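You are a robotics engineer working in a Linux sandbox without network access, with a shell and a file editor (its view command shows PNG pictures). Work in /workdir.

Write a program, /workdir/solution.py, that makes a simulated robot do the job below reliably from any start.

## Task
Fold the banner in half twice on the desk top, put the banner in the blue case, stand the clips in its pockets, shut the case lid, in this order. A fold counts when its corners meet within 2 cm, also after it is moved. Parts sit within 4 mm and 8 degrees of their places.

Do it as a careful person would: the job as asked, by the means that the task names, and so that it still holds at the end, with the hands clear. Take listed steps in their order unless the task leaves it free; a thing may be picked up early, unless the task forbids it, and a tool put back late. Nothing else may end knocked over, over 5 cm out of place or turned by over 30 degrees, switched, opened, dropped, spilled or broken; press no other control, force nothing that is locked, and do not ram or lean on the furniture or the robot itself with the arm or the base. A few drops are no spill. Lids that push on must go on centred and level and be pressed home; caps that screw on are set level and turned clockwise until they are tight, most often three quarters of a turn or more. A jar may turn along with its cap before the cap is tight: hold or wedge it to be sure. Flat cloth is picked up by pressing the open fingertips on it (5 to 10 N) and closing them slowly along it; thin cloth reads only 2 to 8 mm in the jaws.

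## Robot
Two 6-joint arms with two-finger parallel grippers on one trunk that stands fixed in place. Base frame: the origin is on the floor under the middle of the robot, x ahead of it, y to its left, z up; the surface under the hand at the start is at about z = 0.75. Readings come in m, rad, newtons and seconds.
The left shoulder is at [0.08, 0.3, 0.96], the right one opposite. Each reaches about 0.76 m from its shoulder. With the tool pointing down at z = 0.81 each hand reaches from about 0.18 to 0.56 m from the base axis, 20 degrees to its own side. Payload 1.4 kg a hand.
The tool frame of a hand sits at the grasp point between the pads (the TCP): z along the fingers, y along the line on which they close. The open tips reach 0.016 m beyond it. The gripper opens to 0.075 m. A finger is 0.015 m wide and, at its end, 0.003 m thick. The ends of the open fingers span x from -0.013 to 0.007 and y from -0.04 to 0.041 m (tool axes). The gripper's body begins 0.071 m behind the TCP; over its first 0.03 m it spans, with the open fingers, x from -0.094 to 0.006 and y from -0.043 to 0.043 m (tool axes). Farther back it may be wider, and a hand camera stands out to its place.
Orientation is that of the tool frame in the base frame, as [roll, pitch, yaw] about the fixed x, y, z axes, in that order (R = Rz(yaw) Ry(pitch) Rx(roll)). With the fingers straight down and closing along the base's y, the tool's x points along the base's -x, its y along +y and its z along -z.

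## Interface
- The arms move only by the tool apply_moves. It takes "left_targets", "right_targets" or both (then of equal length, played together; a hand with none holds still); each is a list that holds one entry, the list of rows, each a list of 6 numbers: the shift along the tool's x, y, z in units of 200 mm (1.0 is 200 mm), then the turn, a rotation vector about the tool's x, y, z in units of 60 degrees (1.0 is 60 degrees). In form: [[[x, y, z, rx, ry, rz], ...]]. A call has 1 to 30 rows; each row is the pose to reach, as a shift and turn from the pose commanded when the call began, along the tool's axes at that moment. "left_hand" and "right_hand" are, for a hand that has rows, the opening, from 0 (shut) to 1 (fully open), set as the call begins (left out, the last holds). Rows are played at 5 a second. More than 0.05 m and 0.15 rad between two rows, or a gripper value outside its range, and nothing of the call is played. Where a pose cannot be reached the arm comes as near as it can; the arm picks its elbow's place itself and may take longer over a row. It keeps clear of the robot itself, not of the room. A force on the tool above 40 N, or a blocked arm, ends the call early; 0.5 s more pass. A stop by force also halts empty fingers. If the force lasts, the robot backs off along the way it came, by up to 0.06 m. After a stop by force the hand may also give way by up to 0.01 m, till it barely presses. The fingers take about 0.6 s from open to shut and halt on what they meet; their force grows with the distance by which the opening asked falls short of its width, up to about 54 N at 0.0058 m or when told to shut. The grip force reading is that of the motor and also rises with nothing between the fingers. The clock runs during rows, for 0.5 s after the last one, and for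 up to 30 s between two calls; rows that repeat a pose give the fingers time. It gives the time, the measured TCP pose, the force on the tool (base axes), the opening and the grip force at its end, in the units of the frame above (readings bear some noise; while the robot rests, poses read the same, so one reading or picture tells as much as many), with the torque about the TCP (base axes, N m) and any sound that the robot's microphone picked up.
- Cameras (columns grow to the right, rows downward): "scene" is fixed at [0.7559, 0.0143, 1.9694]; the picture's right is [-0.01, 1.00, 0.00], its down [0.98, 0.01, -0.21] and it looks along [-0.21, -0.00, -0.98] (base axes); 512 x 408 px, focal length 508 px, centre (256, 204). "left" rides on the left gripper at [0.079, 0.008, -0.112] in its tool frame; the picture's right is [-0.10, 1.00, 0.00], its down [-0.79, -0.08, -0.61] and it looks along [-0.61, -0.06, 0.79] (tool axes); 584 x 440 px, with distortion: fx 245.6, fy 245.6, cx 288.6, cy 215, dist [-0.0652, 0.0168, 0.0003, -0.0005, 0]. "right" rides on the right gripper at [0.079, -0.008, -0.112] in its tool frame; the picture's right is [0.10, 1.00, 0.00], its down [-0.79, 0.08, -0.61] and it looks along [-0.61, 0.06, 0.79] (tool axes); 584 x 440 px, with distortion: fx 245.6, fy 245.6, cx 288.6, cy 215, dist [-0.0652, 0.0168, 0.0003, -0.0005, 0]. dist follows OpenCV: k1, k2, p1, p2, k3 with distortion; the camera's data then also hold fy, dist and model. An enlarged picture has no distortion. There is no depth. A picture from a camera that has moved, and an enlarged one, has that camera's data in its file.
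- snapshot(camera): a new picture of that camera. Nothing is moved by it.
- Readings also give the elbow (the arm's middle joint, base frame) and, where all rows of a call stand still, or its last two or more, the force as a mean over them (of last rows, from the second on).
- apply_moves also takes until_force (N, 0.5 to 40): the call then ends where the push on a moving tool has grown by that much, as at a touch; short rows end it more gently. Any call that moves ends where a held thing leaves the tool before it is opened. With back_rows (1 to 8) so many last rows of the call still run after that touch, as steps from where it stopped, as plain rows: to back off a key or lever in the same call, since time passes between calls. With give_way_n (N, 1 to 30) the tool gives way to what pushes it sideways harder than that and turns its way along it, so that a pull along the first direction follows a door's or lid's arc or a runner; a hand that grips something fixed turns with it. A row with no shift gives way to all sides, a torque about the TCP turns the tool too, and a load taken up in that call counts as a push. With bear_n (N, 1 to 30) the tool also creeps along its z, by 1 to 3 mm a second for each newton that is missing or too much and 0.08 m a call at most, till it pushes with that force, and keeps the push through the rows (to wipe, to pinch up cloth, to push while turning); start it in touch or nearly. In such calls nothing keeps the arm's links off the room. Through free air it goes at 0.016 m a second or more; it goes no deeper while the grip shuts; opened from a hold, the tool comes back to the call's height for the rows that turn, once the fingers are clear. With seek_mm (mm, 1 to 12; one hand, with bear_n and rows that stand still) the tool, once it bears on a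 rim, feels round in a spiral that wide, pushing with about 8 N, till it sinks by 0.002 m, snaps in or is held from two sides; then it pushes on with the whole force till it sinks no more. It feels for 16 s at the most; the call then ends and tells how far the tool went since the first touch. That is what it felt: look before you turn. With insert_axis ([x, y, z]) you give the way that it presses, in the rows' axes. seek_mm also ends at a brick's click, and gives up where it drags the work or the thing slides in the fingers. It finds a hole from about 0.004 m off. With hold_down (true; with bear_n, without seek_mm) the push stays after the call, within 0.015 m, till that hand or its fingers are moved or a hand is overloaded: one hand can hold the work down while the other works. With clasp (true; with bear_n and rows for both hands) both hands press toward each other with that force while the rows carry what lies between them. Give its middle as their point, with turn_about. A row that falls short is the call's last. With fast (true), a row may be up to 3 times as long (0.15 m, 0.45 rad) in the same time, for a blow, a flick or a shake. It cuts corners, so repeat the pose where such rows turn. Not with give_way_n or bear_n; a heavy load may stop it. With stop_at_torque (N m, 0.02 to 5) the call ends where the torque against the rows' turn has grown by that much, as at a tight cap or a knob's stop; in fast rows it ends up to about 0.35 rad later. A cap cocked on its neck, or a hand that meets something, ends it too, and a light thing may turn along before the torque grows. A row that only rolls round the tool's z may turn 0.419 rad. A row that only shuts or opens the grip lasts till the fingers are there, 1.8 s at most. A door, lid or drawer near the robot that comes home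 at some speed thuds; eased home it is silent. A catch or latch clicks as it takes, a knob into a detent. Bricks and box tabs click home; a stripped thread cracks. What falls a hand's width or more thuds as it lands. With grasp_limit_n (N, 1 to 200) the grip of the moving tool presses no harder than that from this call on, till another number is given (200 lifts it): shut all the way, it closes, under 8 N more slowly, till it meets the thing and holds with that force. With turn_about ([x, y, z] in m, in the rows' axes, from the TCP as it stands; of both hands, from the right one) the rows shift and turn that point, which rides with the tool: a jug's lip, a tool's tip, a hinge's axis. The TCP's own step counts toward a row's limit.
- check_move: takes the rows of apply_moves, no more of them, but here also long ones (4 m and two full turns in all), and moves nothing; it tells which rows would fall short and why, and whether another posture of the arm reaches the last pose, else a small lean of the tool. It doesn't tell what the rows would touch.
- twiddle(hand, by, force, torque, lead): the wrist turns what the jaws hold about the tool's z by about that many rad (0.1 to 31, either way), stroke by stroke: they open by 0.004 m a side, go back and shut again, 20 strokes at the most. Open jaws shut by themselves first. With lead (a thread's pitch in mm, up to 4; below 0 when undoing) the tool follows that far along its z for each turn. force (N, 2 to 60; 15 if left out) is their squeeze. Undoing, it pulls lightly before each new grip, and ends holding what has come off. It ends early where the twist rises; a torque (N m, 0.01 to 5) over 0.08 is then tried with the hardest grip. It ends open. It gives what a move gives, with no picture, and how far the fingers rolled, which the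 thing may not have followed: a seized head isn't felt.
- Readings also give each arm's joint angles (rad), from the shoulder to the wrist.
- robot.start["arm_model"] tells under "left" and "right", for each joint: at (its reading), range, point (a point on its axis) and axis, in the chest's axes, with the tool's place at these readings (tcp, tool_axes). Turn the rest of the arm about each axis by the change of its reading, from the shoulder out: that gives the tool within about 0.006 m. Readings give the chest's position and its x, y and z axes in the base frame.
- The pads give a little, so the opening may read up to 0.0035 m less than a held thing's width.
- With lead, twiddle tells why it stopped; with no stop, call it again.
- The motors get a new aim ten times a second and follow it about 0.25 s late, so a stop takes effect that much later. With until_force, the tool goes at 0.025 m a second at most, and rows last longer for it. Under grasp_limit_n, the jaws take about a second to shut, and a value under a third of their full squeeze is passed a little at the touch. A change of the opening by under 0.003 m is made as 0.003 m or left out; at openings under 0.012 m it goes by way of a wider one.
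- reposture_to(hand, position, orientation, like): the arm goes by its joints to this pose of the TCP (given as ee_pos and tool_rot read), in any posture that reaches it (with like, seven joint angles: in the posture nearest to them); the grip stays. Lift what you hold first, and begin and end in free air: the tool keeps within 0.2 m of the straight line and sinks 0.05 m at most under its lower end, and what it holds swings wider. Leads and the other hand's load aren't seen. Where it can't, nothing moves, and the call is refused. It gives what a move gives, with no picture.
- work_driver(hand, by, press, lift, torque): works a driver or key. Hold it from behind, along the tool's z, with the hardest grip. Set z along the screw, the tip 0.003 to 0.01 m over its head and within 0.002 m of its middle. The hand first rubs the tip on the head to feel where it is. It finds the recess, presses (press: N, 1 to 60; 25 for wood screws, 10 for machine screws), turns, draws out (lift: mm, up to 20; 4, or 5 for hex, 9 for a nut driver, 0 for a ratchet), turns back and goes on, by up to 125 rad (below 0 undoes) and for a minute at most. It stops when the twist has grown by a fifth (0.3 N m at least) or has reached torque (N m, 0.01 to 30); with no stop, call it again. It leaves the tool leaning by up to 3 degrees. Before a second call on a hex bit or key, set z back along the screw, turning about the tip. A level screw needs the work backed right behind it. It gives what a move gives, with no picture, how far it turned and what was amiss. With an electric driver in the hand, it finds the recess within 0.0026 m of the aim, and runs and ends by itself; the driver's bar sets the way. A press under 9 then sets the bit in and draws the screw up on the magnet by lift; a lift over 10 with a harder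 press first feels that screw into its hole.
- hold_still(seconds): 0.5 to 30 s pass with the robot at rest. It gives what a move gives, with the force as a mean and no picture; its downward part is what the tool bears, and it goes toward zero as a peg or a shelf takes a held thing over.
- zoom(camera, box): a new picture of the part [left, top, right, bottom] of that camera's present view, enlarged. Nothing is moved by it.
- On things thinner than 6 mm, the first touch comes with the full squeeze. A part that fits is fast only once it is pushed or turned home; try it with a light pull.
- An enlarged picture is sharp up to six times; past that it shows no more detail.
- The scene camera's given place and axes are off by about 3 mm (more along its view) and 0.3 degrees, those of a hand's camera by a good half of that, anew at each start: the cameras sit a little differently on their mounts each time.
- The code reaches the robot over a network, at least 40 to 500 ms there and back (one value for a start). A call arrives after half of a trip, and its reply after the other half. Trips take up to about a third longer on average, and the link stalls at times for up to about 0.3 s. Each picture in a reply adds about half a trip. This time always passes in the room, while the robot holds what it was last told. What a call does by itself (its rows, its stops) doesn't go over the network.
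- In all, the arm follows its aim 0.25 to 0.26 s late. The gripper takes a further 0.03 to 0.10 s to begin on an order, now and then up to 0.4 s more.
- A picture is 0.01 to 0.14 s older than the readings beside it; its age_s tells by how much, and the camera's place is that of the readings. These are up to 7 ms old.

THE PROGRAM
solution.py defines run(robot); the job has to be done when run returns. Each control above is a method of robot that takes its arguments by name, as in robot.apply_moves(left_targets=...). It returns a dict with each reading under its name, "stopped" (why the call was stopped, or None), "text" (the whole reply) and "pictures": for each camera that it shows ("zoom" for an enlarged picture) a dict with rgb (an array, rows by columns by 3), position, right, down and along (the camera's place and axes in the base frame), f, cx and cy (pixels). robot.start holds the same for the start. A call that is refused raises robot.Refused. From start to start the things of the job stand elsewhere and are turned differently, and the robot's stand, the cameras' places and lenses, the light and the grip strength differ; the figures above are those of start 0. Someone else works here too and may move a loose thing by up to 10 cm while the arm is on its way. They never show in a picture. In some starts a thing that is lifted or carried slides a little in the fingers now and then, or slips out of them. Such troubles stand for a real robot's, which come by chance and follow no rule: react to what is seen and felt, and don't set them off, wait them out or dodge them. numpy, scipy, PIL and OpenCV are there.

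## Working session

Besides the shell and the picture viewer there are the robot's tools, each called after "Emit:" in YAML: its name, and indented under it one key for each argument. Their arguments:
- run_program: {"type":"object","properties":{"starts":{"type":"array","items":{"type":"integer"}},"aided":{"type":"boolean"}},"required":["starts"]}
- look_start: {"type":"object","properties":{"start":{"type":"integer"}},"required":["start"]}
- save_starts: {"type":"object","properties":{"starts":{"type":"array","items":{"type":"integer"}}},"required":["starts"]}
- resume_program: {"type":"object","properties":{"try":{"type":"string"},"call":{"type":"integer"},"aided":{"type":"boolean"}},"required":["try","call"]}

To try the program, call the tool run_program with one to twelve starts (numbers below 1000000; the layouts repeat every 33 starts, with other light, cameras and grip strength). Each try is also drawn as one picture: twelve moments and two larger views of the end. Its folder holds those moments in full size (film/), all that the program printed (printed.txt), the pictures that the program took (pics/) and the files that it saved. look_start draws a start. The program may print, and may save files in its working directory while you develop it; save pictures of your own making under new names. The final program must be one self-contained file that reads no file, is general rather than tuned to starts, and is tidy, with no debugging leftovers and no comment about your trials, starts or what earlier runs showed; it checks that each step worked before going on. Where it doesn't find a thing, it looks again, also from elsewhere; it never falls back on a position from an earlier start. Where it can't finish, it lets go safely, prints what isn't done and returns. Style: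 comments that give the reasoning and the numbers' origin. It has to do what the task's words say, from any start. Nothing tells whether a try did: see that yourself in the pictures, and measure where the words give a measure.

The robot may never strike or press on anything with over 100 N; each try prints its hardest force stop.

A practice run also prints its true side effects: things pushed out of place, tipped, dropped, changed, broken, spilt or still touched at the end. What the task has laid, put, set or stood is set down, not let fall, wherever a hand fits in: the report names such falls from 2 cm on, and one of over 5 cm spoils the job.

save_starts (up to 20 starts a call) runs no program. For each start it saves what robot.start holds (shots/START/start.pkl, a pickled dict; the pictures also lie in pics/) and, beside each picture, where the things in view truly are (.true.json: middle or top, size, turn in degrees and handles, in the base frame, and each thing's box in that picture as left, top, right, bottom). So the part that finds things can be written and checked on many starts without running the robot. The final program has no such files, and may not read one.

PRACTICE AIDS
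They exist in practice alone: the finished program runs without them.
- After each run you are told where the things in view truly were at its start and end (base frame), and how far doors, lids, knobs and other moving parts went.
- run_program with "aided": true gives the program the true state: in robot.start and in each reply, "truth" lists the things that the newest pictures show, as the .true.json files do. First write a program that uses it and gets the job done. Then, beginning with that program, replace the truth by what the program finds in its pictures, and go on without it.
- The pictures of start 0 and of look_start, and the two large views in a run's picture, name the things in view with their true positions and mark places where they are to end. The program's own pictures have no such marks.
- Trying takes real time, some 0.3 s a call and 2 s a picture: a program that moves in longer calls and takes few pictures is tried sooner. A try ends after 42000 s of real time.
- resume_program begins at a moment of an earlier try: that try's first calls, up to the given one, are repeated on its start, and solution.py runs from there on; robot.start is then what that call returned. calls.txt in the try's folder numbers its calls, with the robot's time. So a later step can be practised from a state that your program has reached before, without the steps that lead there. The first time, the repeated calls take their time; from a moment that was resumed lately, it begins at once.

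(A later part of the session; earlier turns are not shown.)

```bash
cd /workdir; sleep 1; cat fin/45_calibration.py fin/48_crew.py fin/80_lid.py; sed -n 1,60p dev/mock.py | cut -c1-200; python3 -m pyflakes --version; python3 -m flake8 --version
```

```text
# ---------------------------------------------------------------------------------------------
# Calibration: the hands lie several degrees from where they read, almost wholly through zero errors
# of the joints. A few looks at the case and the clips tell these, and the cameras' own errors.
# ---------------------------------------------------------------------------------------------

# Places of the TCP in the case's frame and the spots looked at, all well above banner and clips.
VIEWPOINTS = {
    "right": [([-0.11, 0.0, 0.16], [-0.03, 0.0, 0.0]), ([-0.03, -0.12, 0.14], [-0.02, 0.0, 0.0]),
              ([-0.08, 0.27, 0.16], [-0.02, 0.0, 0.0])],
    "left": [([-0.12, 0.22, 0.17], [-0.02, 0.0, 0.0]), ([0.03, 0.3, 0.17], [0.0, 0.0, 0.0])],
}
# Backlash, largest in the first joint, and sag make each posture differ by about so much.
JOINT_PLAY = np.array([0.004, 0.003, 0.003, 0.003, 0.003, 0.003])


def looking_pose(hand, point, target):
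    """A pose at the point whose camera has the target in the half of its picture that the fingers leave free."""
    way = target - point - UP * 0.11
    yaw = bearing(way)
    out = outward(hand, point)
    yaw = out + np.clip(wrap(yaw - out), -1.6, 1.6)
    tilt = max(0.0, np.arctan2(norm(way[:2]) + 0.08, -way[2]) - 0.35)
    return within_reach(hand, (point, tool(yaw, min(tilt, 0.8))))


class Calibration:
    """A linear least-squares estimate of the case's place, the scene camera's error and each arm's errors."""

    SLOTS = {"case": slice(0, 3), "scene": slice(3, 9), "left": slice(9, 21), "right": slice(21, 33)}

    def __init__(self, eyes):
        self.eyes, self.arms, self.case = eyes, eyes.arms, eyes.case
        # Zero errors measured about half a degree in the first three joints and two degrees in the wrist.
        arm = [0.009] * 3 + [0.045] * 3 + [0.0017] * 3 + [0.003] * 3
        spread = np.concatenate([[0.03, 0.03, 0.05], [0.003] * 3 + [0.005] * 3, arm, arm])
        self.normal, self.pull, self.errors = np.diag(spread**-2.0), np.zeros(len(spread)), np.zeros(len(spread))

    def add(self, effects, change, covariance):
        """Take in that a camera, as now corrected, still needed this change; effects tells how the errors bear on that."""
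        rows = np.zeros((6, len(self.errors)))
        for name, effect in effects.items():
            rows[:, self.SLOTS[name]] = effect
        weighted = rows.T @ np.linalg.inv(covariance)
        self.normal += weighted @ rows
        self.pull += weighted @ (change + rows @ self.errors)
        self.errors = np.linalg.solve(self.normal, self.pull)
        eyes = self.eyes
        eyes.case = Case(*self.case.place + self.errors[:2], self.case.yaw + self.errors[2])
        eyes.scene_error = self.errors[self.SLOTS["scene"]]
        for hand in HANDS:
            zero_error, eyes.mount_error[hand] = self.errors[self.SLOTS[hand]].reshape(2, 6)
            self.arms.set_zero_error(hand, zero_error)

    @staticmethod
    def landmark_effect(place, pivot):
        """How a landmark's shift along x and y and its turn on the desk bear on a camera's change about a pivot."""
        return -np.column_stack([np.eye(6)[:, :2], [*across(pivot[:2] - place), 0, 0, 0, 1]])

    def add_hand(self, hand, landmark, change, covariance):
        arms = self.arms
        effect = jacobian(hand, arms.joints(hand))
        play = effect @ np.diag(JOINT_PLAY**2) @ effect.T
        effect[:3] -= jacobian(hand, joints_for(hand, *HOME[hand])[0] + arms.zero_error[hand])[:3]
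        self.add({**landmark, hand: np.hstack([effect, np.kron(np.eye(2), arms.pose(hand)[1])])}, change, covariance + play)

    def add_scene(self):
        eyes = self.eyes
        camera = eyes.scene(eyes.case.point(box_corners([-0.15, -0.15, 0], [0.2, 0.15, 0.1])))
        change, covariance, found = eyes.register(camera, camera.position, [0.02] * 6, (6, 3))
        if found > 0.4:
            self.add({"case": self.landmark_effect(self.case.place, camera.position), "scene": np.eye(6)}, change, covariance)

    def add_case(self, hand, first):
        """Take in a hand's picture of the case. Returns whether it was made out."""
        camera, point = self.eyes.from_hand(hand), self.arms.pose(hand)[0]
        # Before the first view is in, the picture may be thirty pixels off: several guesses are followed up.
        guesses = [np.zeros(6)]
        if first:
            guesses += [np.append(np.zeros(3), 0.06 * sign * axis) for axis in camera.axes.T for sign in (1, -1)]
        for guess in guesses:
            change, covariance, found = self.eyes.register(camera.moved(guess, point), point, [0.015] * 3 + [0.08] * 3,
                                                           (24, 14, 8, 4, 3) if first else (10, 6, 4, 3))
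            if found > 0.6:
                self.add_hand(hand, {"case": self.landmark_effect(self.case.place, point)}, change + guess, covariance)
                return True
        return False

    def add_clips(self, hand, clips):
        """Take in a hand's picture of the clips, whose places are as right as the scene camera that gave them."""
        camera, point = self.eyes.from_hand(hand), self.arms.pose(hand)[0]
        solid = sum((clip.solid() for clip in clips[1:]), clips[0].solid())
        change, covariance, found = fit_edges(lambda change: (solid, camera.moved(change, point)), np.zeros(6), [0.015] * 3 + [0.03] * 3,
                                              orangeness(camera.rgb), (12, 7, 4, 3), camera.hidden)
        if found > 0.6:
            place, overview = np.mean([clip.place for clip in clips], 0), self.eyes.overview
            pixel = overview.pixels(at(place, 0))[None]
            shifts = [(overview.moved(1e-3 * step, overview.position).on_plane(pixel, 0)[0] - place) / 1e-3 for step in np.eye(6)]
            effect = self.landmark_effect(place, point) @ np.vstack([np.transpose(shifts), np.eye(6)[5]])
            self.add_hand(hand, {"scene": effect}, change, covariance)


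def calibrate(eyes):
    arms, calibration = eyes.arms, Calibration(eyes)
    calibration.add_scene()
    for hand in ("right", "left"):
        seen = 0
        for place, target in VIEWPOINTS[hand]:
            arms.go(hand, looking_pose(hand, eyes.case.point(place), eyes.case.point(target)), gap=0.0, speed=0.4, wait=1)
            seen += calibration.add_case(hand, seen == 0)
        arms.go(hand, PARKED[hand], speed=0.4)
    # The left hand works far from the case, so it also looks at the clips from both sides.
    for aside in (-0.13, 0.1):
        clips = eyes.clips()
        if clips:
            middle = np.mean([clip.place for clip in clips], 0)
            place = [np.clip(middle[0] - 0.08, 0.3, 0.42), middle[1] + aside]
            arms.go("left", looking_pose("left", at(place, 0.14), at(middle, 0)), speed=0.4, wait=1)
            calibration.add_clips("left", clips)
            arms.go("left", PARKED["left"], speed=0.4)
# ---------------------------------------------------------------------------------------------
# Getting about
# ---------------------------------------------------------------------------------------------

TRAVEL_HEIGHT = 0.14  # of the TCP, clear of the case's walls, the clips and the crumpled banner
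LID_ROOM = 0.035  # kept from the open lid: the arm's model and the lid's place are each good to about a centimetre


def raised(pose, by):
    return pose[0] + UP * by, pose[1]


class Crew:
    """Arms and eyes together: what every step of the job builds on."""

    def __init__(self, arms, eyes):
        self.arms, self.eyes = arms, eyes

    @property
    def case(self):
        return self.eyes.case

    @property
    def edge(self):
        """The desk's near edge, which the case stands a little way behind."""
        return self.eyes.first_case.place[0] - 0.175

    def route(self, hand, goal, height, pace):
        """Rows to a goal: up, round and down, swung aside and drawn back toward the robot as far as the open lid requires."""
        start, root = self.arms.aim[hand], np.append(ARM_ROOT[hand], 0)

        def room(pose):
            return self.case.clearance(hand, pose, walls=False)

        def lifted(pose, least):
            return within_reach(hand, (np.append(pose[0][:2], max(pose[0][2], DESK_Z + least)), pose[1]), ELBOW_WELL_BENT)

        def corners_over(pose, swing, back):
            """Where the hand is free of what lies on the desk, where it is aloft, and where it has drawn back."""
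            point, axes = lifted(pose, height)
            if swing and room((point, axes)) < 2 * LID_ROOM:
                aside = yawed(np.copysign(swing, outward(hand, point) - outward(hand, self.case.on_lid(LID_LENGTH / 2))))
                pose, point, axes = lifted(pose, 0.06), root + aside @ (point - root), aside @ axes
            out = (point - root) * [1, 1, 0]
            drawn = upright(hand, point - unit(out) * np.clip(norm(out) - 0.28, 0, back), yaw_of(axes)) if back else (point, axes)
            return pose, (point, axes), drawn

        def leg(a, b, speed, round_root):
            # The arm trails its rows and so cuts corners, which matters most beside the lid and on the way up and down.
            speed = min(speed, pace, 0.12 if min(room(a), room(b)) < LID_ROOM else speed)
            count = int(np.ceil(stride(a, b) / (ROW_TIME * speed) - 0.01))
            shares = np.arange(1, count + 1) / max(count, 1)
            return [within_reach(hand, swung(hand, a, b, share) if round_root else blend(a, b, share)) for share in shares]

        best, least = None, np.inf
        for swing, back in product((0, 0.1, 0.2), (0, 0.06, 0.12, 0.2, 0.3)):
            corners = [start, *corners_over(start, swing, back), *corners_over(goal, swing, back)[::-1], goal]
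            legs = zip(corners, corners[1:], (0.22, 0.22, 0.3, 0.42, 0.3, 0.18, 0.18), np.arange(7) == 3)
            rows = [row for part in legs for row in leg(*part)] + [within_reach(hand, goal)]
            lacks = np.maximum([LID_ROOM - room(pose) for pose in rows], 0)
            if not lacks.any():
                return rows
            # One row more weighs as much as a row that lacks 4 mm.
            cost = lacks @ lacks + 0.004**2 * len(rows)
            if cost < least:
                best, least = rows, cost
        return best

    def bend_elbow(self, hand):
        """An arm that has been pushed nearly straight is first lifted slowly, and its posture checked."""
        arms = self.arms
        if arms.elbow(hand) < ELBOW_BENT:
            arms.go(hand, within_reach(hand, raised(arms.aim[hand], 0.04), ELBOW_WELL_BENT), speed=0.08, wait=1)
            arms.regain(hand)

    def travel(self, goals, gaps=None, height=TRAVEL_HEIGHT, wait=0, pace=0.5):
        for hand in goals:
            self.bend_elbow(hand)
        rows = {hand: self.route(hand, goal, height, pace) for hand, goal in goals.items()}
        return self.arms.play(self.in_turn(rows) if len(rows) == 2 else rows, gaps, wait)

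    def in_turn(self, rows):
        """Both hands' rows, with one hand setting off later if the arms would otherwise meet on the way."""
        def room(rows):
            count = max(map(len, rows.values()))
            return min(between_arms({hand: poses[min(k, len(poses) - 1)] for hand, poses in rows.items()}) for k in range(count))

        orders = [{**rows, hand: [self.arms.aim[hand]] * delay + rows[hand]} for delay in (0, 3, 6, 12, 24) for hand in HANDS]
        return max(orders, key=lambda order: round(min(room(order), ARM_ROOM + 0.01), 2))

    def make_way(self):
        """The left hand steps aside: once the robot reckons the arms too near each other, it refuses even to lift them."""
        point, axes = self.arms.aim["left"]
        self.arms.go("left", within_reach("left", (point + [0, 0.05, 0.01], axes)), speed=0.1)

    def park(self, hands=HANDS):
        """Draw the hands back; should that be stopped, they go one by one. A sticking joint may leave a hand a little off."""
        def is_away(hand, by):
            return stride(self.arms.aim[hand], PARKED[hand]) > by

        for group in [hands] + [[hand] for hand in 4 * tuple(hands)]:
            away = {hand: PARKED[hand] for hand in group if is_away(hand, 0.01 if group is hands else 0.04)}
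            if away and FELL_SHORT in (self.travel(away) or "") and "left" in hands and is_away("left", 0.1):
                self.make_way()
        for hand in hands:
            if is_away(hand, 0.04):
                raise Trouble(f"the {hand} arm is blocked")
            self.arms.regain(hand)

    def other_views(self):
        """Pictures of the desk from the hands, for what the scene camera doesn't show. They start and end parked."""
        for hand, ys in (("left", (0.55, 0.25)), ("right", (-0.4, -0.1))):
            for y in ys:
                self.arms.go(hand, looking_pose(hand, at([0.25, y], 0.28), at([0.48, y], 0)), speed=0.3, wait=1)
                camera = self.eyes.from_hand(hand)
                self.arms.go(hand, PARKED[hand], speed=0.3)
                yield camera

    def locate_case(self):
        """Find the case: where it was, else anywhere, else with the hands' cameras."""
        eyes = self.eyes
        if self.case and eyes.check_case(self.case):
            return
        if not (eyes.find_case(eyes.scene()) or any(map(eyes.find_case, self.other_views()))):
            raise Trouble("the open case is not to be seen")
# ---------------------------------------------------------------------------------------------
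# The lid
# ---------------------------------------------------------------------------------------------

TAB_GRIP = 0.273  # from the hinge; the fingertips, 12 mm past this, then miss the lid's edge as the tab swings round
MOST_PRESS = 36  # newtons, just under the arm's own force stop


class LidHand(Crew):
    """Takes the tab by its sides, so that it can pivot between the pads, and eases the lid down."""

    def on_tab(self, angle, shift, back=0.0):
        """The right hand's pose with the ends of its pads on the tab, drawn back along the fingers by so much."""
        tab = Case(*self.case.place, self.case.yaw, angle).on_lid(TAB_GRIP) + shift
        for tilt in np.arange(0.7 * min(angle, 1.0), 1.5, 0.02):
            axes = tool(self.case.yaw, tilt)
            point = tab - axes @ [-0.003, 0, 0.004]
            if joint_room("right", point, axes) > 0.12:
                break
        return point - back * axes[:, 2], axes

    def tab_in(self, camera, angle):
        """The shift from its expected place at which a picture shows the tab's end, with the lid at this angle; or None."""
        case, near = Case(*self.case.place, self.case.yaw, angle), np.zeros(camera.rgb.shape[:2], np.uint8)
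        corners = product((LID_LENGTH - 0.015, TAB_END + 0.03), (-2 * TAB_HALF, 2 * TAB_HALF))
        fill_hull(near, camera.pixels([case.on_lid(*corner) for corner in corners]))
        red, blue, _ = tints(camera.rgb)
        # Red over blue measures under 0.4 on the desk and, as it shines, 0.7 to 1.7 on the tab, which fills a sixth of this patch.
        near = (near > 0) & ~camera.hidden
        least = max(0.5, 0.7 * np.percentile(np.append((red - blue)[near], 0), 92))
        orange = cv2.morphologyEx((near & (red - blue > least)).astype(np.uint8), cv2.MORPH_OPEN, disc(1))
        if orange.sum() < 50:
            return None
        hinge = case.on_lid(0)
        radial, sideways, normal = (case.on_lid(*step) - hinge for step in np.eye(3))
        rays = camera.rays(np.argwhere(orange)[:, ::-1])
        points = camera.position - hinge + rays * ((hinge - camera.position) @ normal / (rays @ normal))[:, None]
        sides, end = np.percentile(points @ sideways, [1, 99]), np.percentile(points @ radial, 98)
        return sides.mean() * sideways + (end - TAB_END) * radial if abs(np.ptp(sides) - 2 * TAB_HALF) < 0.012 else None

    def take_tab(self):
        """The open fingers leave 7 mm on each side of the tab, so the hand comes to rest and looks twice on its way in.

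        Returns the tab's shift if the fingers have it, else None.
        """
        arms, lid, shift = self.arms, self.case.lid, np.zeros(3)
        self.travel({"right": self.on_tab(lid, shift, 0.07)}, {"right": FULL_GAP}, wait=3)
        for back in (0.035, 0.03):
            shift = self.tab_in(self.eyes.from_hand("right"), lid)
            if shift is None:
                return None
            arms.go("right", self.on_tab(lid, shift, back), speed=0.08, wait=1)
            arms.settle(["right"], 0.0015, 3)
        stopped = arms.go("right", self.on_tab(lid, shift), speed=0.05, wait=1)
        if not stopped and norm(arms.pose("right")[0] - arms.aim["right"][0]) < 0.009:
            arms.grip({"right": 0.0}, grasp_limit_n=25)
        return shift if TAB_HALF < arms.gap("right") < 2 * TAB_HALF + 0.006 else None

    def lower(self):
        arms, shift = self.arms, self.take_tab()
        if shift is not None:
            path = [self.on_tab(share * self.case.lid + 0.04, share * shift) for share in np.linspace(1, 0, 19)[1:]]
            arms.go("right", *path, speed=[0.13] * 16 + [0.08] * 2)
        arms.grip({"right": FULL_GAP})
        point, axes = arms.aim["right"]
        arms.go("right", within_reach("right", (point - 0.05 * axes[:, 2], axes)), speed=0.12)

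    def press(self, shift):
        """Press the lid home, within the case's outline so that the case doesn't tip. Returns whether it is home."""
        arms, clicks = self.arms, self.arms.clicks
        spot, axes = self.case.point([0.015 - CASE_HALF, 0, HINGE[2] + 0.002 + TIP]) + shift, tool(self.case.yaw)
        self.travel({"right": (spot + UP * 0.04, axes)}, {"right": 0.0}, wait=2)
        for depth in np.arange(0, 0.1, 0.008):
            stopped = arms.go("right", (spot - UP * depth, axes), speed=0.03)
            if stopped or arms.clicks > clicks or arms.state["right_force"][2] > MOST_PRESS - 5:
                break
        # Resting on its catch, the lid's edge stands 12 mm higher than when it is home.
        home = arms.clicks > clicks or arms.pose("right")[0][2] < spot[2] + 0.003
        arms.go("right", (spot + UP * 0.05, axes), speed=0.1)
        return home

    def lid_down(self):
        """The tab's shift if the lid is down, which it shows by lying before the case; else None."""
        self.park()
        shift = self.tab_in(self.eyes.scene(self.case.point(box_corners([-0.2, -0.15, 0], [0.15, 0.15, 0.05]))), 0.0)
        # With the lid up, the clips show next to that place.
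        return shift if shift is not None and norm(shift) < 0.02 else None

    def shut_lid(self):
        for _ in range(5):
            clicks, shift = self.arms.clicks, self.lid_down()
            if shift is None:
                guesses = [Case(*self.case.place, self.case.yaw, np.radians(angle)) for angle in (85, 95, 105)]
                if not self.eyes.check_case(*guesses):
                    self.locate_case()
                self.lower()
                shift = self.lid_down()
            if shift is not None:
                self.case.lid = 0.0
                if (self.arms.clicks > clicks or self.press(shift)) and self.lid_down() is not None:
                    return
        raise Trouble("the lid would not shut")
"""kinematic mock: python3 dev/mock.py START  (runs solution.py)"""
import sys,os,pickle,json,time
os.environ["OMP_NUM_THREADS"]=os.environ["OPENBLAS_NUM_THREADS"]="1"
os.makedirs('/tmp/mock',exist_ok=True)
exec(open('/workdir/solution.py').read())
np.set_printoptions(precision=3,suppress=True,linewidth=200)
class Mock:
    class Refused(Exception): pass
    def __init__(s,n,clipsonly=False):
        s.start=pickle.load(open(f'/workdir/shots/{n}/start.pkl','rb'))
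        T=json.load(open(f'/workdir/shots/{n}/pics/000_scene.true.json'))['things']; s.start['truth']=T
        l=[x for x in T if x['name']=='case lid'][0]; s.case=Case(l['pivot'][0]-.131,l['pivot'][1],0)
        s.clips=[[np.array([*x['centre'][:2],.75]),yawed(np.radians(x['yaw']))] for x in T if 'clip' in x['name']]
        s.cmd={h:(np.array(s.start[h+'_ee_pos']),Rotation.from_euler('xyz',s.start[h+'_tool_rot']).as_matrix()) for h in HANDS}
        s.q={h:joints_for(h,*s.cmd[h])[0] for h in HANDS}; s.gap={h:.075 for h in HANDS}; s.held={}; s.t=0
        s.cam={}
        for h in HANDS:
            p=s.start['pictures'][h]; o,R=s.cmd[h]; s.cam[h]=(R.T@(np.array(p['position'])-o),[R.T@np.array(p[k]) for k in('right','down','along')])
        s.o=s.case.place+[-.175,0]; s.stage=0; s.minclear=1
        s.polys=[[(.12,.47),(.18,.48),(.25,.53),(.33,.5),(.33,.38),(.2,.4),(.17,.45)],[(.12,.24),(.17,.3),(.15,.5),(.07,.5),(.06,.32)],
                 [(.26,.2),(.26,.68),(.03,.53),(.08,.44),(.03,.36)],[(.04,.19),(.3,.22),(.3,.56),(.04,.59)],[(.04,.19),(.34,.19),(.34,.59),(.04,.59)],[(.04,.19),(.19,.19),(.19,.59),(.04,.59)],[(.04,.1
    def lp(s,P): return np.array([s.lane.point(*p) for p in P])
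    def stripes(s):
        return []
    def poly(s):
        if s.stage==0: return np.array(s.polys[0])+s.o
        if s.stage==1: return pose_for(s.holder,s.q[s.holder])[0][:2]+SIDE[s.holder]*np.array([(0,-.36),(.06,-.26),(.04,-.12),(-.04,-.12),(-.06,-.26)])
        if s.stage==2: return s.lp([(.24,-.25),(.24,.25),(0,.085),(.06,0),(0,-.085)])
        if s.stage==3: return s.lp([(0,-.209),(.255,-.209),(.255,.209),(0,.209)])
        if s.stage==4: w=[.21,.2,.192,.192][min(s.gath,3)]; return s.lp([(0,-w),(.147,-w),(.147,w),(0,w)])
        if s.stage==5: return s.lp([(0,-.074),(.205,-.074),(.205,.074),(0,.074)])
        return np.array([(.131,-.1),(.281,-.1),(.281,.1),(.131,.1)])+s.o
    def state(s):
        r=dict(time=round(s.t,1),stopped=None,text='',pictures={})
        for h in HANDS:
            p,R=pose_for(h,s.q[h]); r.update({h+'_ee_pos':p.tolist(),h+'_tool_rot':Rotation.from_matrix(R).as_euler('xyz').tolist(),h+'_finger_gap':s.gap[h],h+'_force':[0,0,0],h+'_joint angles':list(n
        return r
    def reposture_to(s,hand,position,orientation,like=None):
        s.cmd[hand]=(np.array(position),Rotation.from_euler('xyz',orientation).as_matrix()); s.q[hand]=joints_for(hand,*s.cmd[hand])[0]; s.t+=1; return s.state()
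    def hold_still(s,seconds): s.t+=seconds; return s.state()
    def apply_moves(s,**k):
        n=0; track={}
        for h in HANDS:
            p,R=pose_for(h,s.q[h])
            if h+'_hand' in k and k[h+'_hand']*.075>0.001 and h not in s.held: s.gap[h]=k[h+'_hand']*.075
            if h+'_hand' in k:
                assert h+'_targets' in k
                g=k[h+'_hand']*.075
                if g==0 and s.gap[h]>0.001 and h not in s.held:
                    near=[c for c in s.clips if norm(c[0]+[0,0,.025]-p)<.03]
                    if near: c=near[0]; s.held[h]=(c,R.T@(c[0]-p),R.T@c[1]); s.gap[h]=.024
                    elif p[2]<.79: s.held[h]='cloth'; s.gap[h]=.003; s.gath+=s.stage==4; s.stage+= s.stage in(0,5)
                    elif norm(p-s.case.on_lid(.27))<.02: s.held[h]='lid'; s.gap[h]=.06
                    else: s.gap[h]=0
                elif g>0:
                    s.held.pop(h,None)
                    s.gap[h]=g
            if h+'_targets' in k:
                rows=np.array(k[h+'_targets'][0]); assert 1<=len(rows)<=30 and n in(0,len(rows)); n=len(rows); o,A=s.cmd[h]; last=(o,A)
                for r in rows:
python3.13: No module named pyflakes
python3.13: No module named flake8
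```

```bash
cd /workdir; cat fin/50_cloth.py fin/27_models.py
```

```text
# ---------------------------------------------------------------------------------------------
# Handling cloth
# ---------------------------------------------------------------------------------------------

PINCH_DEPTH = 0.02  # the arm gives about 0.4 N for each millimetre, so this presses with some 8 N
LAYER = 0.002  # the height of the cloth as it lies
# The jaws read up to 1 mm on nothing, about 2 mm on a pleat of one layer, 3 mm on one of two, and 12 mm if its top is flat.
PINCHED, TWO_LAYERS, WEDGED = 0.0011, 0.0025, 0.007
GATHERED = 0.036  # the banner bends no finer than every 21 mm, so a pleat takes up 42 mm; this leaves its foot a little open
NIP_HEIGHT = 0.0065  # of the fingertips over the flat cloth while they take a pleat that stands: well clear of the one, low on the other
SWING = 0.115  # of a shake: about the longest row that the arm takes
HANG_BACK = 0.065  # the banner hangs this far before the place to which its lower edge is drawn
# Kinds of pinch: the angle from a tip's inward direction at which the fingers best close, how far off that they may be,
# and what a radian off costs. Closing along an edge raises a pleat, which runs in from that edge as a fold does.
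ROUGH = (0.0, 1.4, 1.0)
SPIKE = (np.pi / 2, 1.6, 1.5)
PLEAT = (np.pi / 2, 0.25, 5.0)
MIDDLE = (np.pi / 2, 0.1, 0.0)
PLEAT_INSET = 0.016  # the fingers' middle keeps this far inside an edge along which they close
# Openings: a small pinch takes no other layer of a heap along, a larger one more surely raises a loop from flat cloth.
ON_HEAP, ON_TIP, ON_FLAT = 0.04, 0.048, 0.06


class Pinch:
    """A way for a hand to pinch the cloth at a tip of its outline.

    One fingertip stands on the cloth, the other on the desk just outside it. The hand follows inward as they close,
    so the first stays where it is and the second pushes all layers up between them.
    Closing across a tip, the hand stays where it is.
    """

    def __init__(self, hand, tip, yaw, tilt, opening):
        self.hand, self.tip, self.yaw, self.tilt, self.opening = hand, tip, yaw, tilt, opening
        closing = across(heading(yaw))
        self.closing = closing if closing @ tip.inward >= 0 else -closing
        straight = self.closing @ tip.inward
        self.scoop = min(1.0, np.sqrt(2) * straight) if straight > 0.25 else 0.0
        aside = min(PLEAT_INSET / np.sin(tip.angle / 2), 0.024) * (tip.inward - straight * self.closing)
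        # The outer finger starts 7 mm outside the edge that it pushes.
        self.inset = self.scoop * (opening / 2 - 0.007) * self.closing + aside
        self.sweep = self.scoop * opening / 2 * self.closing
        self.cost = 0.0
        self.shift, self.depth = np.zeros(2), 0.0  # how far aside and down the hand aims while it presses
        self.floor = 0.0  # the height that its fingertips read meanwhile
        self.stroke = GATHERED  # by how much the pressing fingers shut to raise a pleat

    @property
    def anchor(self):
        """The place on the cloth that the fingertips hold."""
        return self.tip.place + self.inset + self.sweep

    def keep_behind(self, edge):
        """Move in so that no finger goes over the desk's edge, where it would catch. Returns by how much."""
        short = max(0.0, edge + 0.015 + abs(self.closing[0]) * self.opening / 2 - self.tip.place[0] - self.inset[0])
        self.inset = self.inset + [short, 0]
        return short

    def pose(self, rise, shift=(0, 0), shut=0.0):
        """The pose with the fingertips this far above the desk, once the fingers have shut by that share."""
        # The inner fingertip stands higher by a layer, so that the outer one stays on the desk.
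        lean = self.scoop * LAYER / max(self.opening * (1 - shut), 0.02)
        axes = turn(np.append(-across(self.closing), 0) * lean) @ tool(self.yaw, self.tilt)
        return at(self.tip.place + self.inset + shift + shut * self.sweep, rise) - TIP * axes[:, 2], axes


class Grasp:
    """Both hands holding the banner: their axes in a lane along x, how far left of its middle each is, the cloth's drop."""

    def __init__(self, axes, lefts, drop):
        self.axes, self.lefts, self.drop = axes, lefts, drop

    @classmethod
    def of(cls, pinches, drop):
        """The grasp that keeps these pinches as they are to the cloth."""
        end = Lane.behind([p.tip for p in pinches])
        return cls({p.hand: tool(p.yaw - end.slant, p.tilt) for p in pinches},
                   {p.hand: (p.anchor - end.origin) @ end.left - 0.001 * SIDE[p.hand] for p in pinches}, drop)

    @property
    def span(self):
        return self.lefts["left"] - self.lefts["right"]

    def spanning(self, span):
        return Grasp(self.axes, {hand: left + SIDE[hand] * (span - self.span) / 2 for hand, left in self.lefts.items()}, self.drop)

    def turned(self, slant, lean):
        return {hand: yawed(slant) @ turn([0, lean, 0]) @ axes for hand, axes in self.axes.items()}

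    def poses(self, lane, ahead, height, lean=0.0):
        """The hands' poses at a station: this far along a lane and above the desk, the wrists leaning ahead by so much."""
        return both_at({hand: at(lane.point(ahead, left), height) for hand, left in self.lefts.items()}, self.turned(lane.slant, lean))


class ClothPlanner(Crew):
    """Chooses pinches and lanes that the arms can manage. Costs count roughly in radians of awkwardness."""

    def pinch_choices(self, hand, tip, opening, kind=None):
        """The pinches that the arm can make at a tip, best first. A narrow tip is simply taken between the fingers."""
        best, leeway, price = kind or (ROUGH if tip.angle > np.radians(50) else SPIKE)
        out, choices = outward(hand, tip.place), []
        askews = [askew for askew in np.arange(-7, 9) * np.pi / 16 if abs(abs(askew) - best) < leeway]
        for askew, side in product(askews, (-1, 1)):
            yaw, off = out + wrap(bearing(tip.inward) + askew + side * np.pi / 2 - out), abs(askew) - best
            for tilt in (0, 0.15, 0.3, 0.45, 0.6, 0.75, -0.2, -0.4) if abs(yaw - out) < JOINT_HIGH[5] else ():
                pinch = Pinch(hand, tip, yaw, tilt, opening)
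                pinch.cost = price * abs(off) + 0.2 * abs(yaw - out) + 2 * abs(tilt) + 40 * pinch.keep_behind(self.edge)
                if self.can_make(pinch):
                    choices.append(pinch)
        return sorted(choices, key=lambda pinch: pinch.cost)

    def can_make(self, pinch):
        hand, down = pinch.hand, pinch.pose(0)
        return (all(joint_room(hand, *pose) > 0.08 for pose in (pinch.pose(-0.015, shut=1), pinch.pose(0.04), down))
                and off_trunk(hand, pinch.pose(-PINCH_DEPTH)) > TRUNK_ROOM - 0.005 and self.case.clearance(hand, down) > 0.01
                and off_desk(hand, down) > 0.008
                and min(self.case.clearance(hand, pose, walls=False) for pose in (down, pinch.pose(0.1))) > 0.03)

    def pairs(self, tips, *how):
        """The two hands' pinches at these tips that leave room between the arms, best first, one for each pair of yaws."""
        choices, yaws = [self.pinch_choices(hand, tip, *how) for hand, tip in zip(HANDS, tips)], set()
        for pair in sorted(product(*choices), key=pinching_cost)[:1500]:
            if (pair[0].yaw, pair[1].yaw) not in yaws and all(
                    between_arms({p.hand: p.pose(rise, shut=shut) for p in pair}) > ARM_ROOM for rise, shut in ((0, 1), (0.05, 0))):
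                yaws.add((pair[0].yaw, pair[1].yaw))
                yield pair

    def best_pair(self, ends, *how):
        """The best pinches at any of these pairs of tips, or None."""
        return min((pair for tips in ends for pair in islice(self.pairs(tips, *how), 1)), key=pinching_cost, default=None)

    def lanes(self, widths, depth, slants, backs=(0.06,)):
        """Lanes between the case and the row of clips for a cloth with this near and far width and this depth.

        It stays behind the desk's edge by one of backs, and as far from the robot's beam, which the hands' cameras would meet.
        """
        beside, lanes = self.case.place[1] + CASE_HALF, []
        for slant, back in product(slants, backs):
            spots = np.array([Lane([0, 0], slant).point(ahead, side * width / 2) for ahead, width in zip((0, depth), widths) for side in (1, -1)])
            for apart in np.arange(0.025, max(0.59 - np.ptp(spots[:, 1]), 0.05), 0.03):
                origin = [max(self.edge, 0.23) + back, beside + apart] - spots.min(0)
                lanes.append(Lane(origin, slant, 12 * max(0.0, 0.08 - apart) + 0.2 * abs(slant)))
        return sorted(lanes, key=lambda lane: lane.cost)

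    def strain(self, grasp, lane, ahead, height, lean=0.0):
        """What a station costs: much where room is lacking, and a little where the hands have to leave the grasp's axes."""
        poses = grasp.poses(lane, ahead, height, lean)
        lacks, bent = [ARM_ROOM - between_arms(poses)], 0.0
        for hand, axes in grasp.turned(lane.slant, lean).items():
            pose = poses[hand]
            lacks += [TRUNK_ROOM - off_trunk(hand, pose), 0.012 - off_desk(hand, pose), 0.1 * (0.05 - joint_room(hand, *pose)),
                      0.03 - self.case.clearance(hand, pose, walls=False), 0.015 - self.case.clearance(hand, pose)]
            bent += norm(turn_between(pose[1], axes))
        return 200 * np.maximum(lacks, 0).sum() + bent * (1.5 if height < 0.03 else 0.2)

    def best_lane(self, grasp, lanes, stations, onward, least=np.inf):
        """The cheapest lane, or None if none costs under least, and its cost.

        For a lane, stations gives those on the way to it, and onward the cost of the next step there.
        """
        best = None
        for lane in lanes:
            cost = lane.cost
            for station in stations(lane):
                cost += self.strain(grasp, *station) if cost < least else 0
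            cost += onward(lane) if cost < least else 0
            if cost < least:
                best, least = lane, cost
        return best, least


def pinching_cost(pinches):
    return sum(pinch.cost for pinch in pinches) if pinches else 10.0


class ClothHands(ClothPlanner):
    """The moves that spreading, folding and stowing have in common."""

    def holds(self, hand, least=0.0004):
        """Whether the jaws are shut on cloth; a pinch may have crept down to its last layer."""
        return least < self.arms.gap(hand) < 0.025

    def look(self):
        self.park()
        views = map(self.eyes.banner, chain([None], self.other_views()))
        view = next((view for view in views if view.found), None)
        if view is None:
            raise Trouble("the banner is not to be seen on the desk")
        return view

    def hover(self, pinches):
        """Bring the opened fingers over the places of these pinches. Returns whether they got there."""
        return not self.travel({p.hand: p.pose(0.04) for p in pinches}, {p.hand: p.opening for p in pinches}, 0.12, wait=1)

    def pinch(self, pinch):
        """Make this pinch; if it comes up empty or wedged, it is made once more, larger. Returns whether it holds."""
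        arms, hand = self.arms, pinch.hand
        if not self.hover([pinch]):
            return False
        stopped = self.press_and_close(pinch)
        if not (stopped or PINCHED < arms.gap(hand) < WEDGED):
            vars(pinch).update(vars(Pinch(hand, pinch.tip, pinch.yaw, pinch.tilt, min(pinch.opening + 0.015, FULL_GAP))))
            pinch.inset = pinch.inset + 0.012 * pinch.tip.inward
            pinch.keep_behind(self.edge)
            arms.grip({hand: pinch.opening})
            arms.go(hand, pinch.pose(0.04), speed=0.1, wait=1)
            self.press_and_close(pinch)
        return self.holds(hand, PINCHED)

    def press(self, pinches):
        """Press the fingertips down from just above. Returns why it was stopped, if it was."""
        arms = self.arms
        stopped = arms.follow({p.hand: [p.pose(0.014)] for p in pinches}, 0.1, wait=1)
        for p in pinches:
            # Going on the same way, the joints keep the same lag, so what is off here can be taken out on the way down.
            lag = p.pose(0.014)[0] - arms.pose(p.hand)[0]
            p.shift, p.depth = lag[:2], PINCH_DEPTH - min(lag[2], 0)
        # Any faster, the touch itself can read as 40 N.
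        return stopped or arms.follow({p.hand: [p.pose(-p.depth, p.shift)] for p in pinches}, 0.04)

    def gather(self, pinches, shares):
        """Press the fingertips down and shut them in steps, by these shares. Returns why it was stopped, if it was."""
        stopped = self.press(pinches)
        for share in () if stopped else shares:
            stopped = self.arms.play({p.hand: [p.pose(-p.depth, p.shift, share)] for p in pinches},
                                     {p.hand: p.opening * (1 - share) for p in pinches}, grasp_limit_n=30)
            stopped = None if stopped and LOST in stopped else stopped
            if stopped:
                break
        return stopped

    def press_and_close(self, pinch):
        """From just above: press, shut the fingers and lift a little. Returns why it was stopped, if it was."""
        stopped = self.gather([pinch], (1 / 3, 2 / 3, 1))
        self.arms.go(pinch.hand, pinch.pose(0.025, shut=1), gap=0, speed=0.12, wait=1, despite=FALSE_ALARMS + (LOST,))
        return stopped

    def pleat(self, pinches):
        """Raise a pleat in flat cloth at each of these pinches and take it. Returns whether all hands hold one.

        Pressing fingers that shut all the way would push its sides over each other, and one would end up the longer.
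        So they gather only as much as stands up well, rise off the flat cloth and take it by its sides.
        """
        if not self.hover(pinches) or self.gather(pinches, np.array([0.5, 1]) * pinches[0].stroke / pinches[0].opening):
            return False
        for p in pinches:
            # The pleat stands between the fingers, wherever these have drifted to.
            off = self.arms.pose(p.hand)[0] - p.pose(0)[0]
            p.inset, p.sweep, p.floor = p.inset + off[:2], np.zeros(2), off[2]
        return self.nip(pinches)

    def nip(self, pinches):
        """Shut the fingers on the pleats that stand between them; where one is missed, once more and lower."""
        arms, empty = self.arms, pinches
        for height in (NIP_HEIGHT, NIP_HEIGHT / 3):
            gaps = {p.hand: p.opening - p.stroke for p in empty}
            arms.follow({p.hand: [p.pose(p.floor + height)] for p in empty}, 0.06, gaps, despite=FALSE_ALARMS + (LOST,))
            arms.settle(gaps, 0.002, 3)
            arms.grip(dict.fromkeys(gaps, 0.0), despite=(LOST,))
            empty = [p for p in empty if not self.holds(p.hand, PINCHED)]
            if not empty:
                return all(arms.gap(p.hand) < WEDGED for p in pinches)
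        return False

    def release(self, ways, opening=0.06):
        """Open the fingers, each hand going its way meanwhile so that the pinched loop can unroll there, and lift them."""
        arms, starts = self.arms, dict(self.arms.aim)
        for share in (0.5, 1):
            # Where the closing line slopes, the hand rises by what the lower finger would sink.
            shifts = {hand: share * opening / 2 * np.append(way, abs(starts[hand][1][2, 1])) for hand, way in ways.items()}
            arms.play({hand: [within_reach(hand, (starts[hand][0] + shift, starts[hand][1]), ELBOW_BENT)] for hand, shift in shifts.items()},
                      dict.fromkeys(ways, share * opening), despite=FALSE_ALARMS + (LOST,))
        arms.follow({hand: [within_reach(hand, raised(arms.aim[hand], 0.05), ELBOW_BENT)] for hand in ways}, 0.1)

    def let_go(self):
        """Set down what the hands hold, in the middle of the free desk if it hangs from them, and draw them back."""
        arms = self.arms
        holding = [hand for hand in HANDS if self.holds(hand)]
        if any(fingertips(arms.pose(hand))[2] > DESK_Z + 0.045 for hand in holding):
            self.park([hand for hand in HANDS if hand not in holding])
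            lane = Lane([max(self.edge + 0.1, 0.32), self.case.place[1] + 0.38], 0.0)
            height = max(arms.aim[hand][0][2] for hand in holding) - DESK_Z
            grasp = Grasp(dict.fromkeys(HANDS, POINTING_DOWN), {hand: 0.11 * SIDE[hand] for hand in HANDS}, height)
            path = [grasp.poses(lane, 0.12 * (1 - share), share * height + 0.015) for share in (0.8, 0.4, 0)]
            arms.follow({hand: [poses[hand] for poses in path] for hand in holding}, 0.2)
        shut = [hand for hand in HANDS if arms.gap(hand) < 0.025 and stride(arms.aim[hand], PARKED[hand]) > 0.04]
        if shut:
            arms.grip(dict.fromkeys(shut, 0.04))
        self.park()

    def carry(self, stations, speed=0.2, **options):
        """Both hands through a list of pairs of poses. Returns whether both still hold."""
        stopped = self.arms.follow({hand: [station[hand] for station in stations] for hand in HANDS}, speed, **options)
        return not stopped and all(map(self.holds, HANDS))

    def span(self):
        return norm(fingertips(self.arms.pose("left")) - fingertips(self.arms.pose("right")))

    def hands_lane(self):
        """The lane that starts midway between the hands, square to the line through them."""
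        left, right = (fingertips(self.arms.aim[hand])[:2] for hand in HANDS)
        return Lane((left + right) / 2, wrap(bearing(left - right) - np.pi / 2))

    def hang(self, grasp, lane, ahead, height, speed=0.25):
        """Lift what both hands hold off the desk to a station, turning the pair as they go. Returns whether they hold."""
        starts = [fingertips(self.arms.aim[hand]) for hand in HANDS]
        middle, slant = (starts[0] + starts[1]) / 2, self.hands_lane().slant
        goal = at(lane.point(ahead, np.mean(list(grasp.lefts.values()))), height)
        spans = [norm((starts[0] - starts[1])[:2]), grasp.span]
        before = {hand: yawed(-slant) @ self.arms.aim[hand][1] for hand in HANDS}
        stations = []
        for share in np.linspace(0, 1, 7)[1:]:
            # The pair turns before it is high, where the forearms would be in each other's way.
            turned = min(1.0, 1.5 * share)
            way = Lane((middle + (goal - middle) * share)[:2], slant + (lane.slant - slant) * turned)
            axes = {hand: turn(turn_between(before[hand], grasp.axes[hand]) * turned) @ before[hand] for hand in HANDS}
            lefts = {hand: SIDE[hand] * np.interp(share, [0, 1], spans) / 2 for hand in HANDS}
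            stations.append(Grasp(axes, lefts, 0).poses(way, 0, middle[2] - DESK_Z + (goal[2] - middle[2]) * share**0.8))
        return self.carry(stations, speed)

    def shake(self, swings):
        """Rows to and fro are near the second sway of the hanging cloth: it whips, and layers that cling fall open."""
        rows = {hand: [within_reach(hand, (self.arms.aim[hand][0] + swing * share, self.arms.aim[hand][1]))
                       for share in (1, 0) * 5] for hand, swing in swings.items()}
        return not self.arms.play(rows, wait=8) and all(map(self.holds, swings))

    def shake_out(self, lane):
        return self.shake({hand: np.append(SWING * lane.ahead - 0.005 * SIDE[hand] * lane.left, -0.02) for hand in HANDS})
# ---------------------------------------------------------------------------------------------
# The case and the clips
# ---------------------------------------------------------------------------------------------

# The case's own frame lies on the desk under its middle, with x toward the hinge.
# The sizes were measured by fitting these boxes to pictures from many sides.
CASE_HALF, CASE_INSIDE, CASE_RIM, CASE_FLOOR = 0.1277, 0.125, 0.044, 0.004
FRAME_TOP, DIVIDER_X = 0.015, (-0.0675, -0.0625)
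BAY_X = (DIVIDER_X[1] + CASE_INSIDE) / 2  # the middle of the banner's part of the case
POCKET_X, POCKET_YS, POCKET_HALF = -0.0962, (-0.09, -0.03, 0.03, 0.09), (0.0137, 0.0212)
HINGE = np.array([0.131, 0.0, 0.046])
LID_OPEN, LID_LENGTH = np.radians(105), 0.258
TAB_END, TAB_HALF = 0.28, 0.03
CLIP_HALF, CLIP_HEIGHT, CLIP_WALL = (0.02, 0.0125), 0.03, 0.004


def case_body():
    """Floor, divider, walls, rounded corners and the grey frame. The pockets' edges show at the frame's top."""
    outer, inner, end, foot = CASE_HALF, CASE_INSIDE, 0.122, 0.004
    boxes = [([-inner, -inner, 0.003], [inner, inner, CASE_FLOOR], 1),
             ([DIVIDER_X[0], -inner, foot], [DIVIDER_X[1], inner, FRAME_TOP + 0.002], 1)]
    for near, far in ((-outer, -inner), (inner, outer)):
        boxes += [([near, -end, foot], [far, end, CASE_RIM], 1), ([-end, near, foot], [end, far, CASE_RIM], 1)]
    for x, y in product((-0.124, 0.124), repeat=2):
        boxes.append(([x - 0.0022, y - 0.0022, foot], [x + 0.0022, y + 0.0022, CASE_RIM], 1))
    front, back = POCKET_X - POCKET_HALF[0], POCKET_X + POCKET_HALF[0]
    for near, far in ((-inner, front), (back, DIVIDER_X[0])):
        boxes.append(([near, -inner, CASE_FLOOR], [far, inner, FRAME_TOP], 0))
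    cuts = [-inner] + [y + side * POCKET_HALF[1] for y in POCKET_YS for side in (-1, 1)] + [inner]
    boxes += [([front, cuts[k], CASE_FLOOR], [back, cuts[k + 1], FRAME_TOP], k % 2) for k in range(len(cuts) - 1)]
    return Solid.of(boxes, 0.007)


CASE_BODY = case_body()
# The lid as it lies when shut, seen from the hinge.
CASE_LID = Solid.of([([-LID_LENGTH, -0.1272, -0.002], [-0.001, 0.1272, 0.002], 1)], 0.007)


class Case:
    """Where the case stands and how far its lid is open."""

    def __init__(self, x, y, yaw, lid=LID_OPEN):
        self.place, self.yaw, self.lid = np.array([x, y]), yaw, lid

    def point(self, local):
        return at(self.place, 0) + np.asarray(local) @ yawed(self.yaw).T

    def local(self, points):
        return (np.asarray(points) - at(self.place, 0)) @ yawed(self.yaw)

    def solid(self):
        return (CASE_BODY + CASE_LID.placed(HINGE, turn([0, self.lid, 0]))).placed(at(self.place, 0), yawed(self.yaw))

    def on_lid(self, radius, y=0.0, above=0.0):
        """The point of the lid this far from the hinge."""
        return self.point(HINGE + turn([0, self.lid, 0]) @ [-radius, y, above])

    def clearance(self, hand, pose, walls=True):
        """How far the arm stays from the lid, and from the case's body."""
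        middles, radii = arm_spheres(hand, pose)
        local = self.local(middles)
        from_hinge = (local - HINGE) @ turn([0, self.lid, 0])
        beyond = [np.abs(from_hinge + [TAB_END / 2, 0, 0]) - [TAB_END / 2, CASE_HALF, 0.004]]
        if walls:
            beyond.append(np.abs(local) - [CASE_HALF, CASE_HALF, CASE_RIM])
        return float((np.linalg.norm(np.maximum(beyond, 0), axis=-1) - radii).min())


# A clip is a channel that is open upward and at its ends; its frame lies under its middle, x along it.
CLIP = Solid.of([([-CLIP_HALF[0], near, 0], [CLIP_HALF[0], far, top], 1) for near, far, top in (
    (-CLIP_HALF[1], CLIP_WALL - CLIP_HALF[1], CLIP_HEIGHT), (CLIP_HALF[1] - CLIP_WALL, CLIP_HALF[1], CLIP_HEIGHT),
    (CLIP_WALL - CLIP_HALF[1], CLIP_HALF[1] - CLIP_WALL, CLIP_WALL))], 0.003)
```

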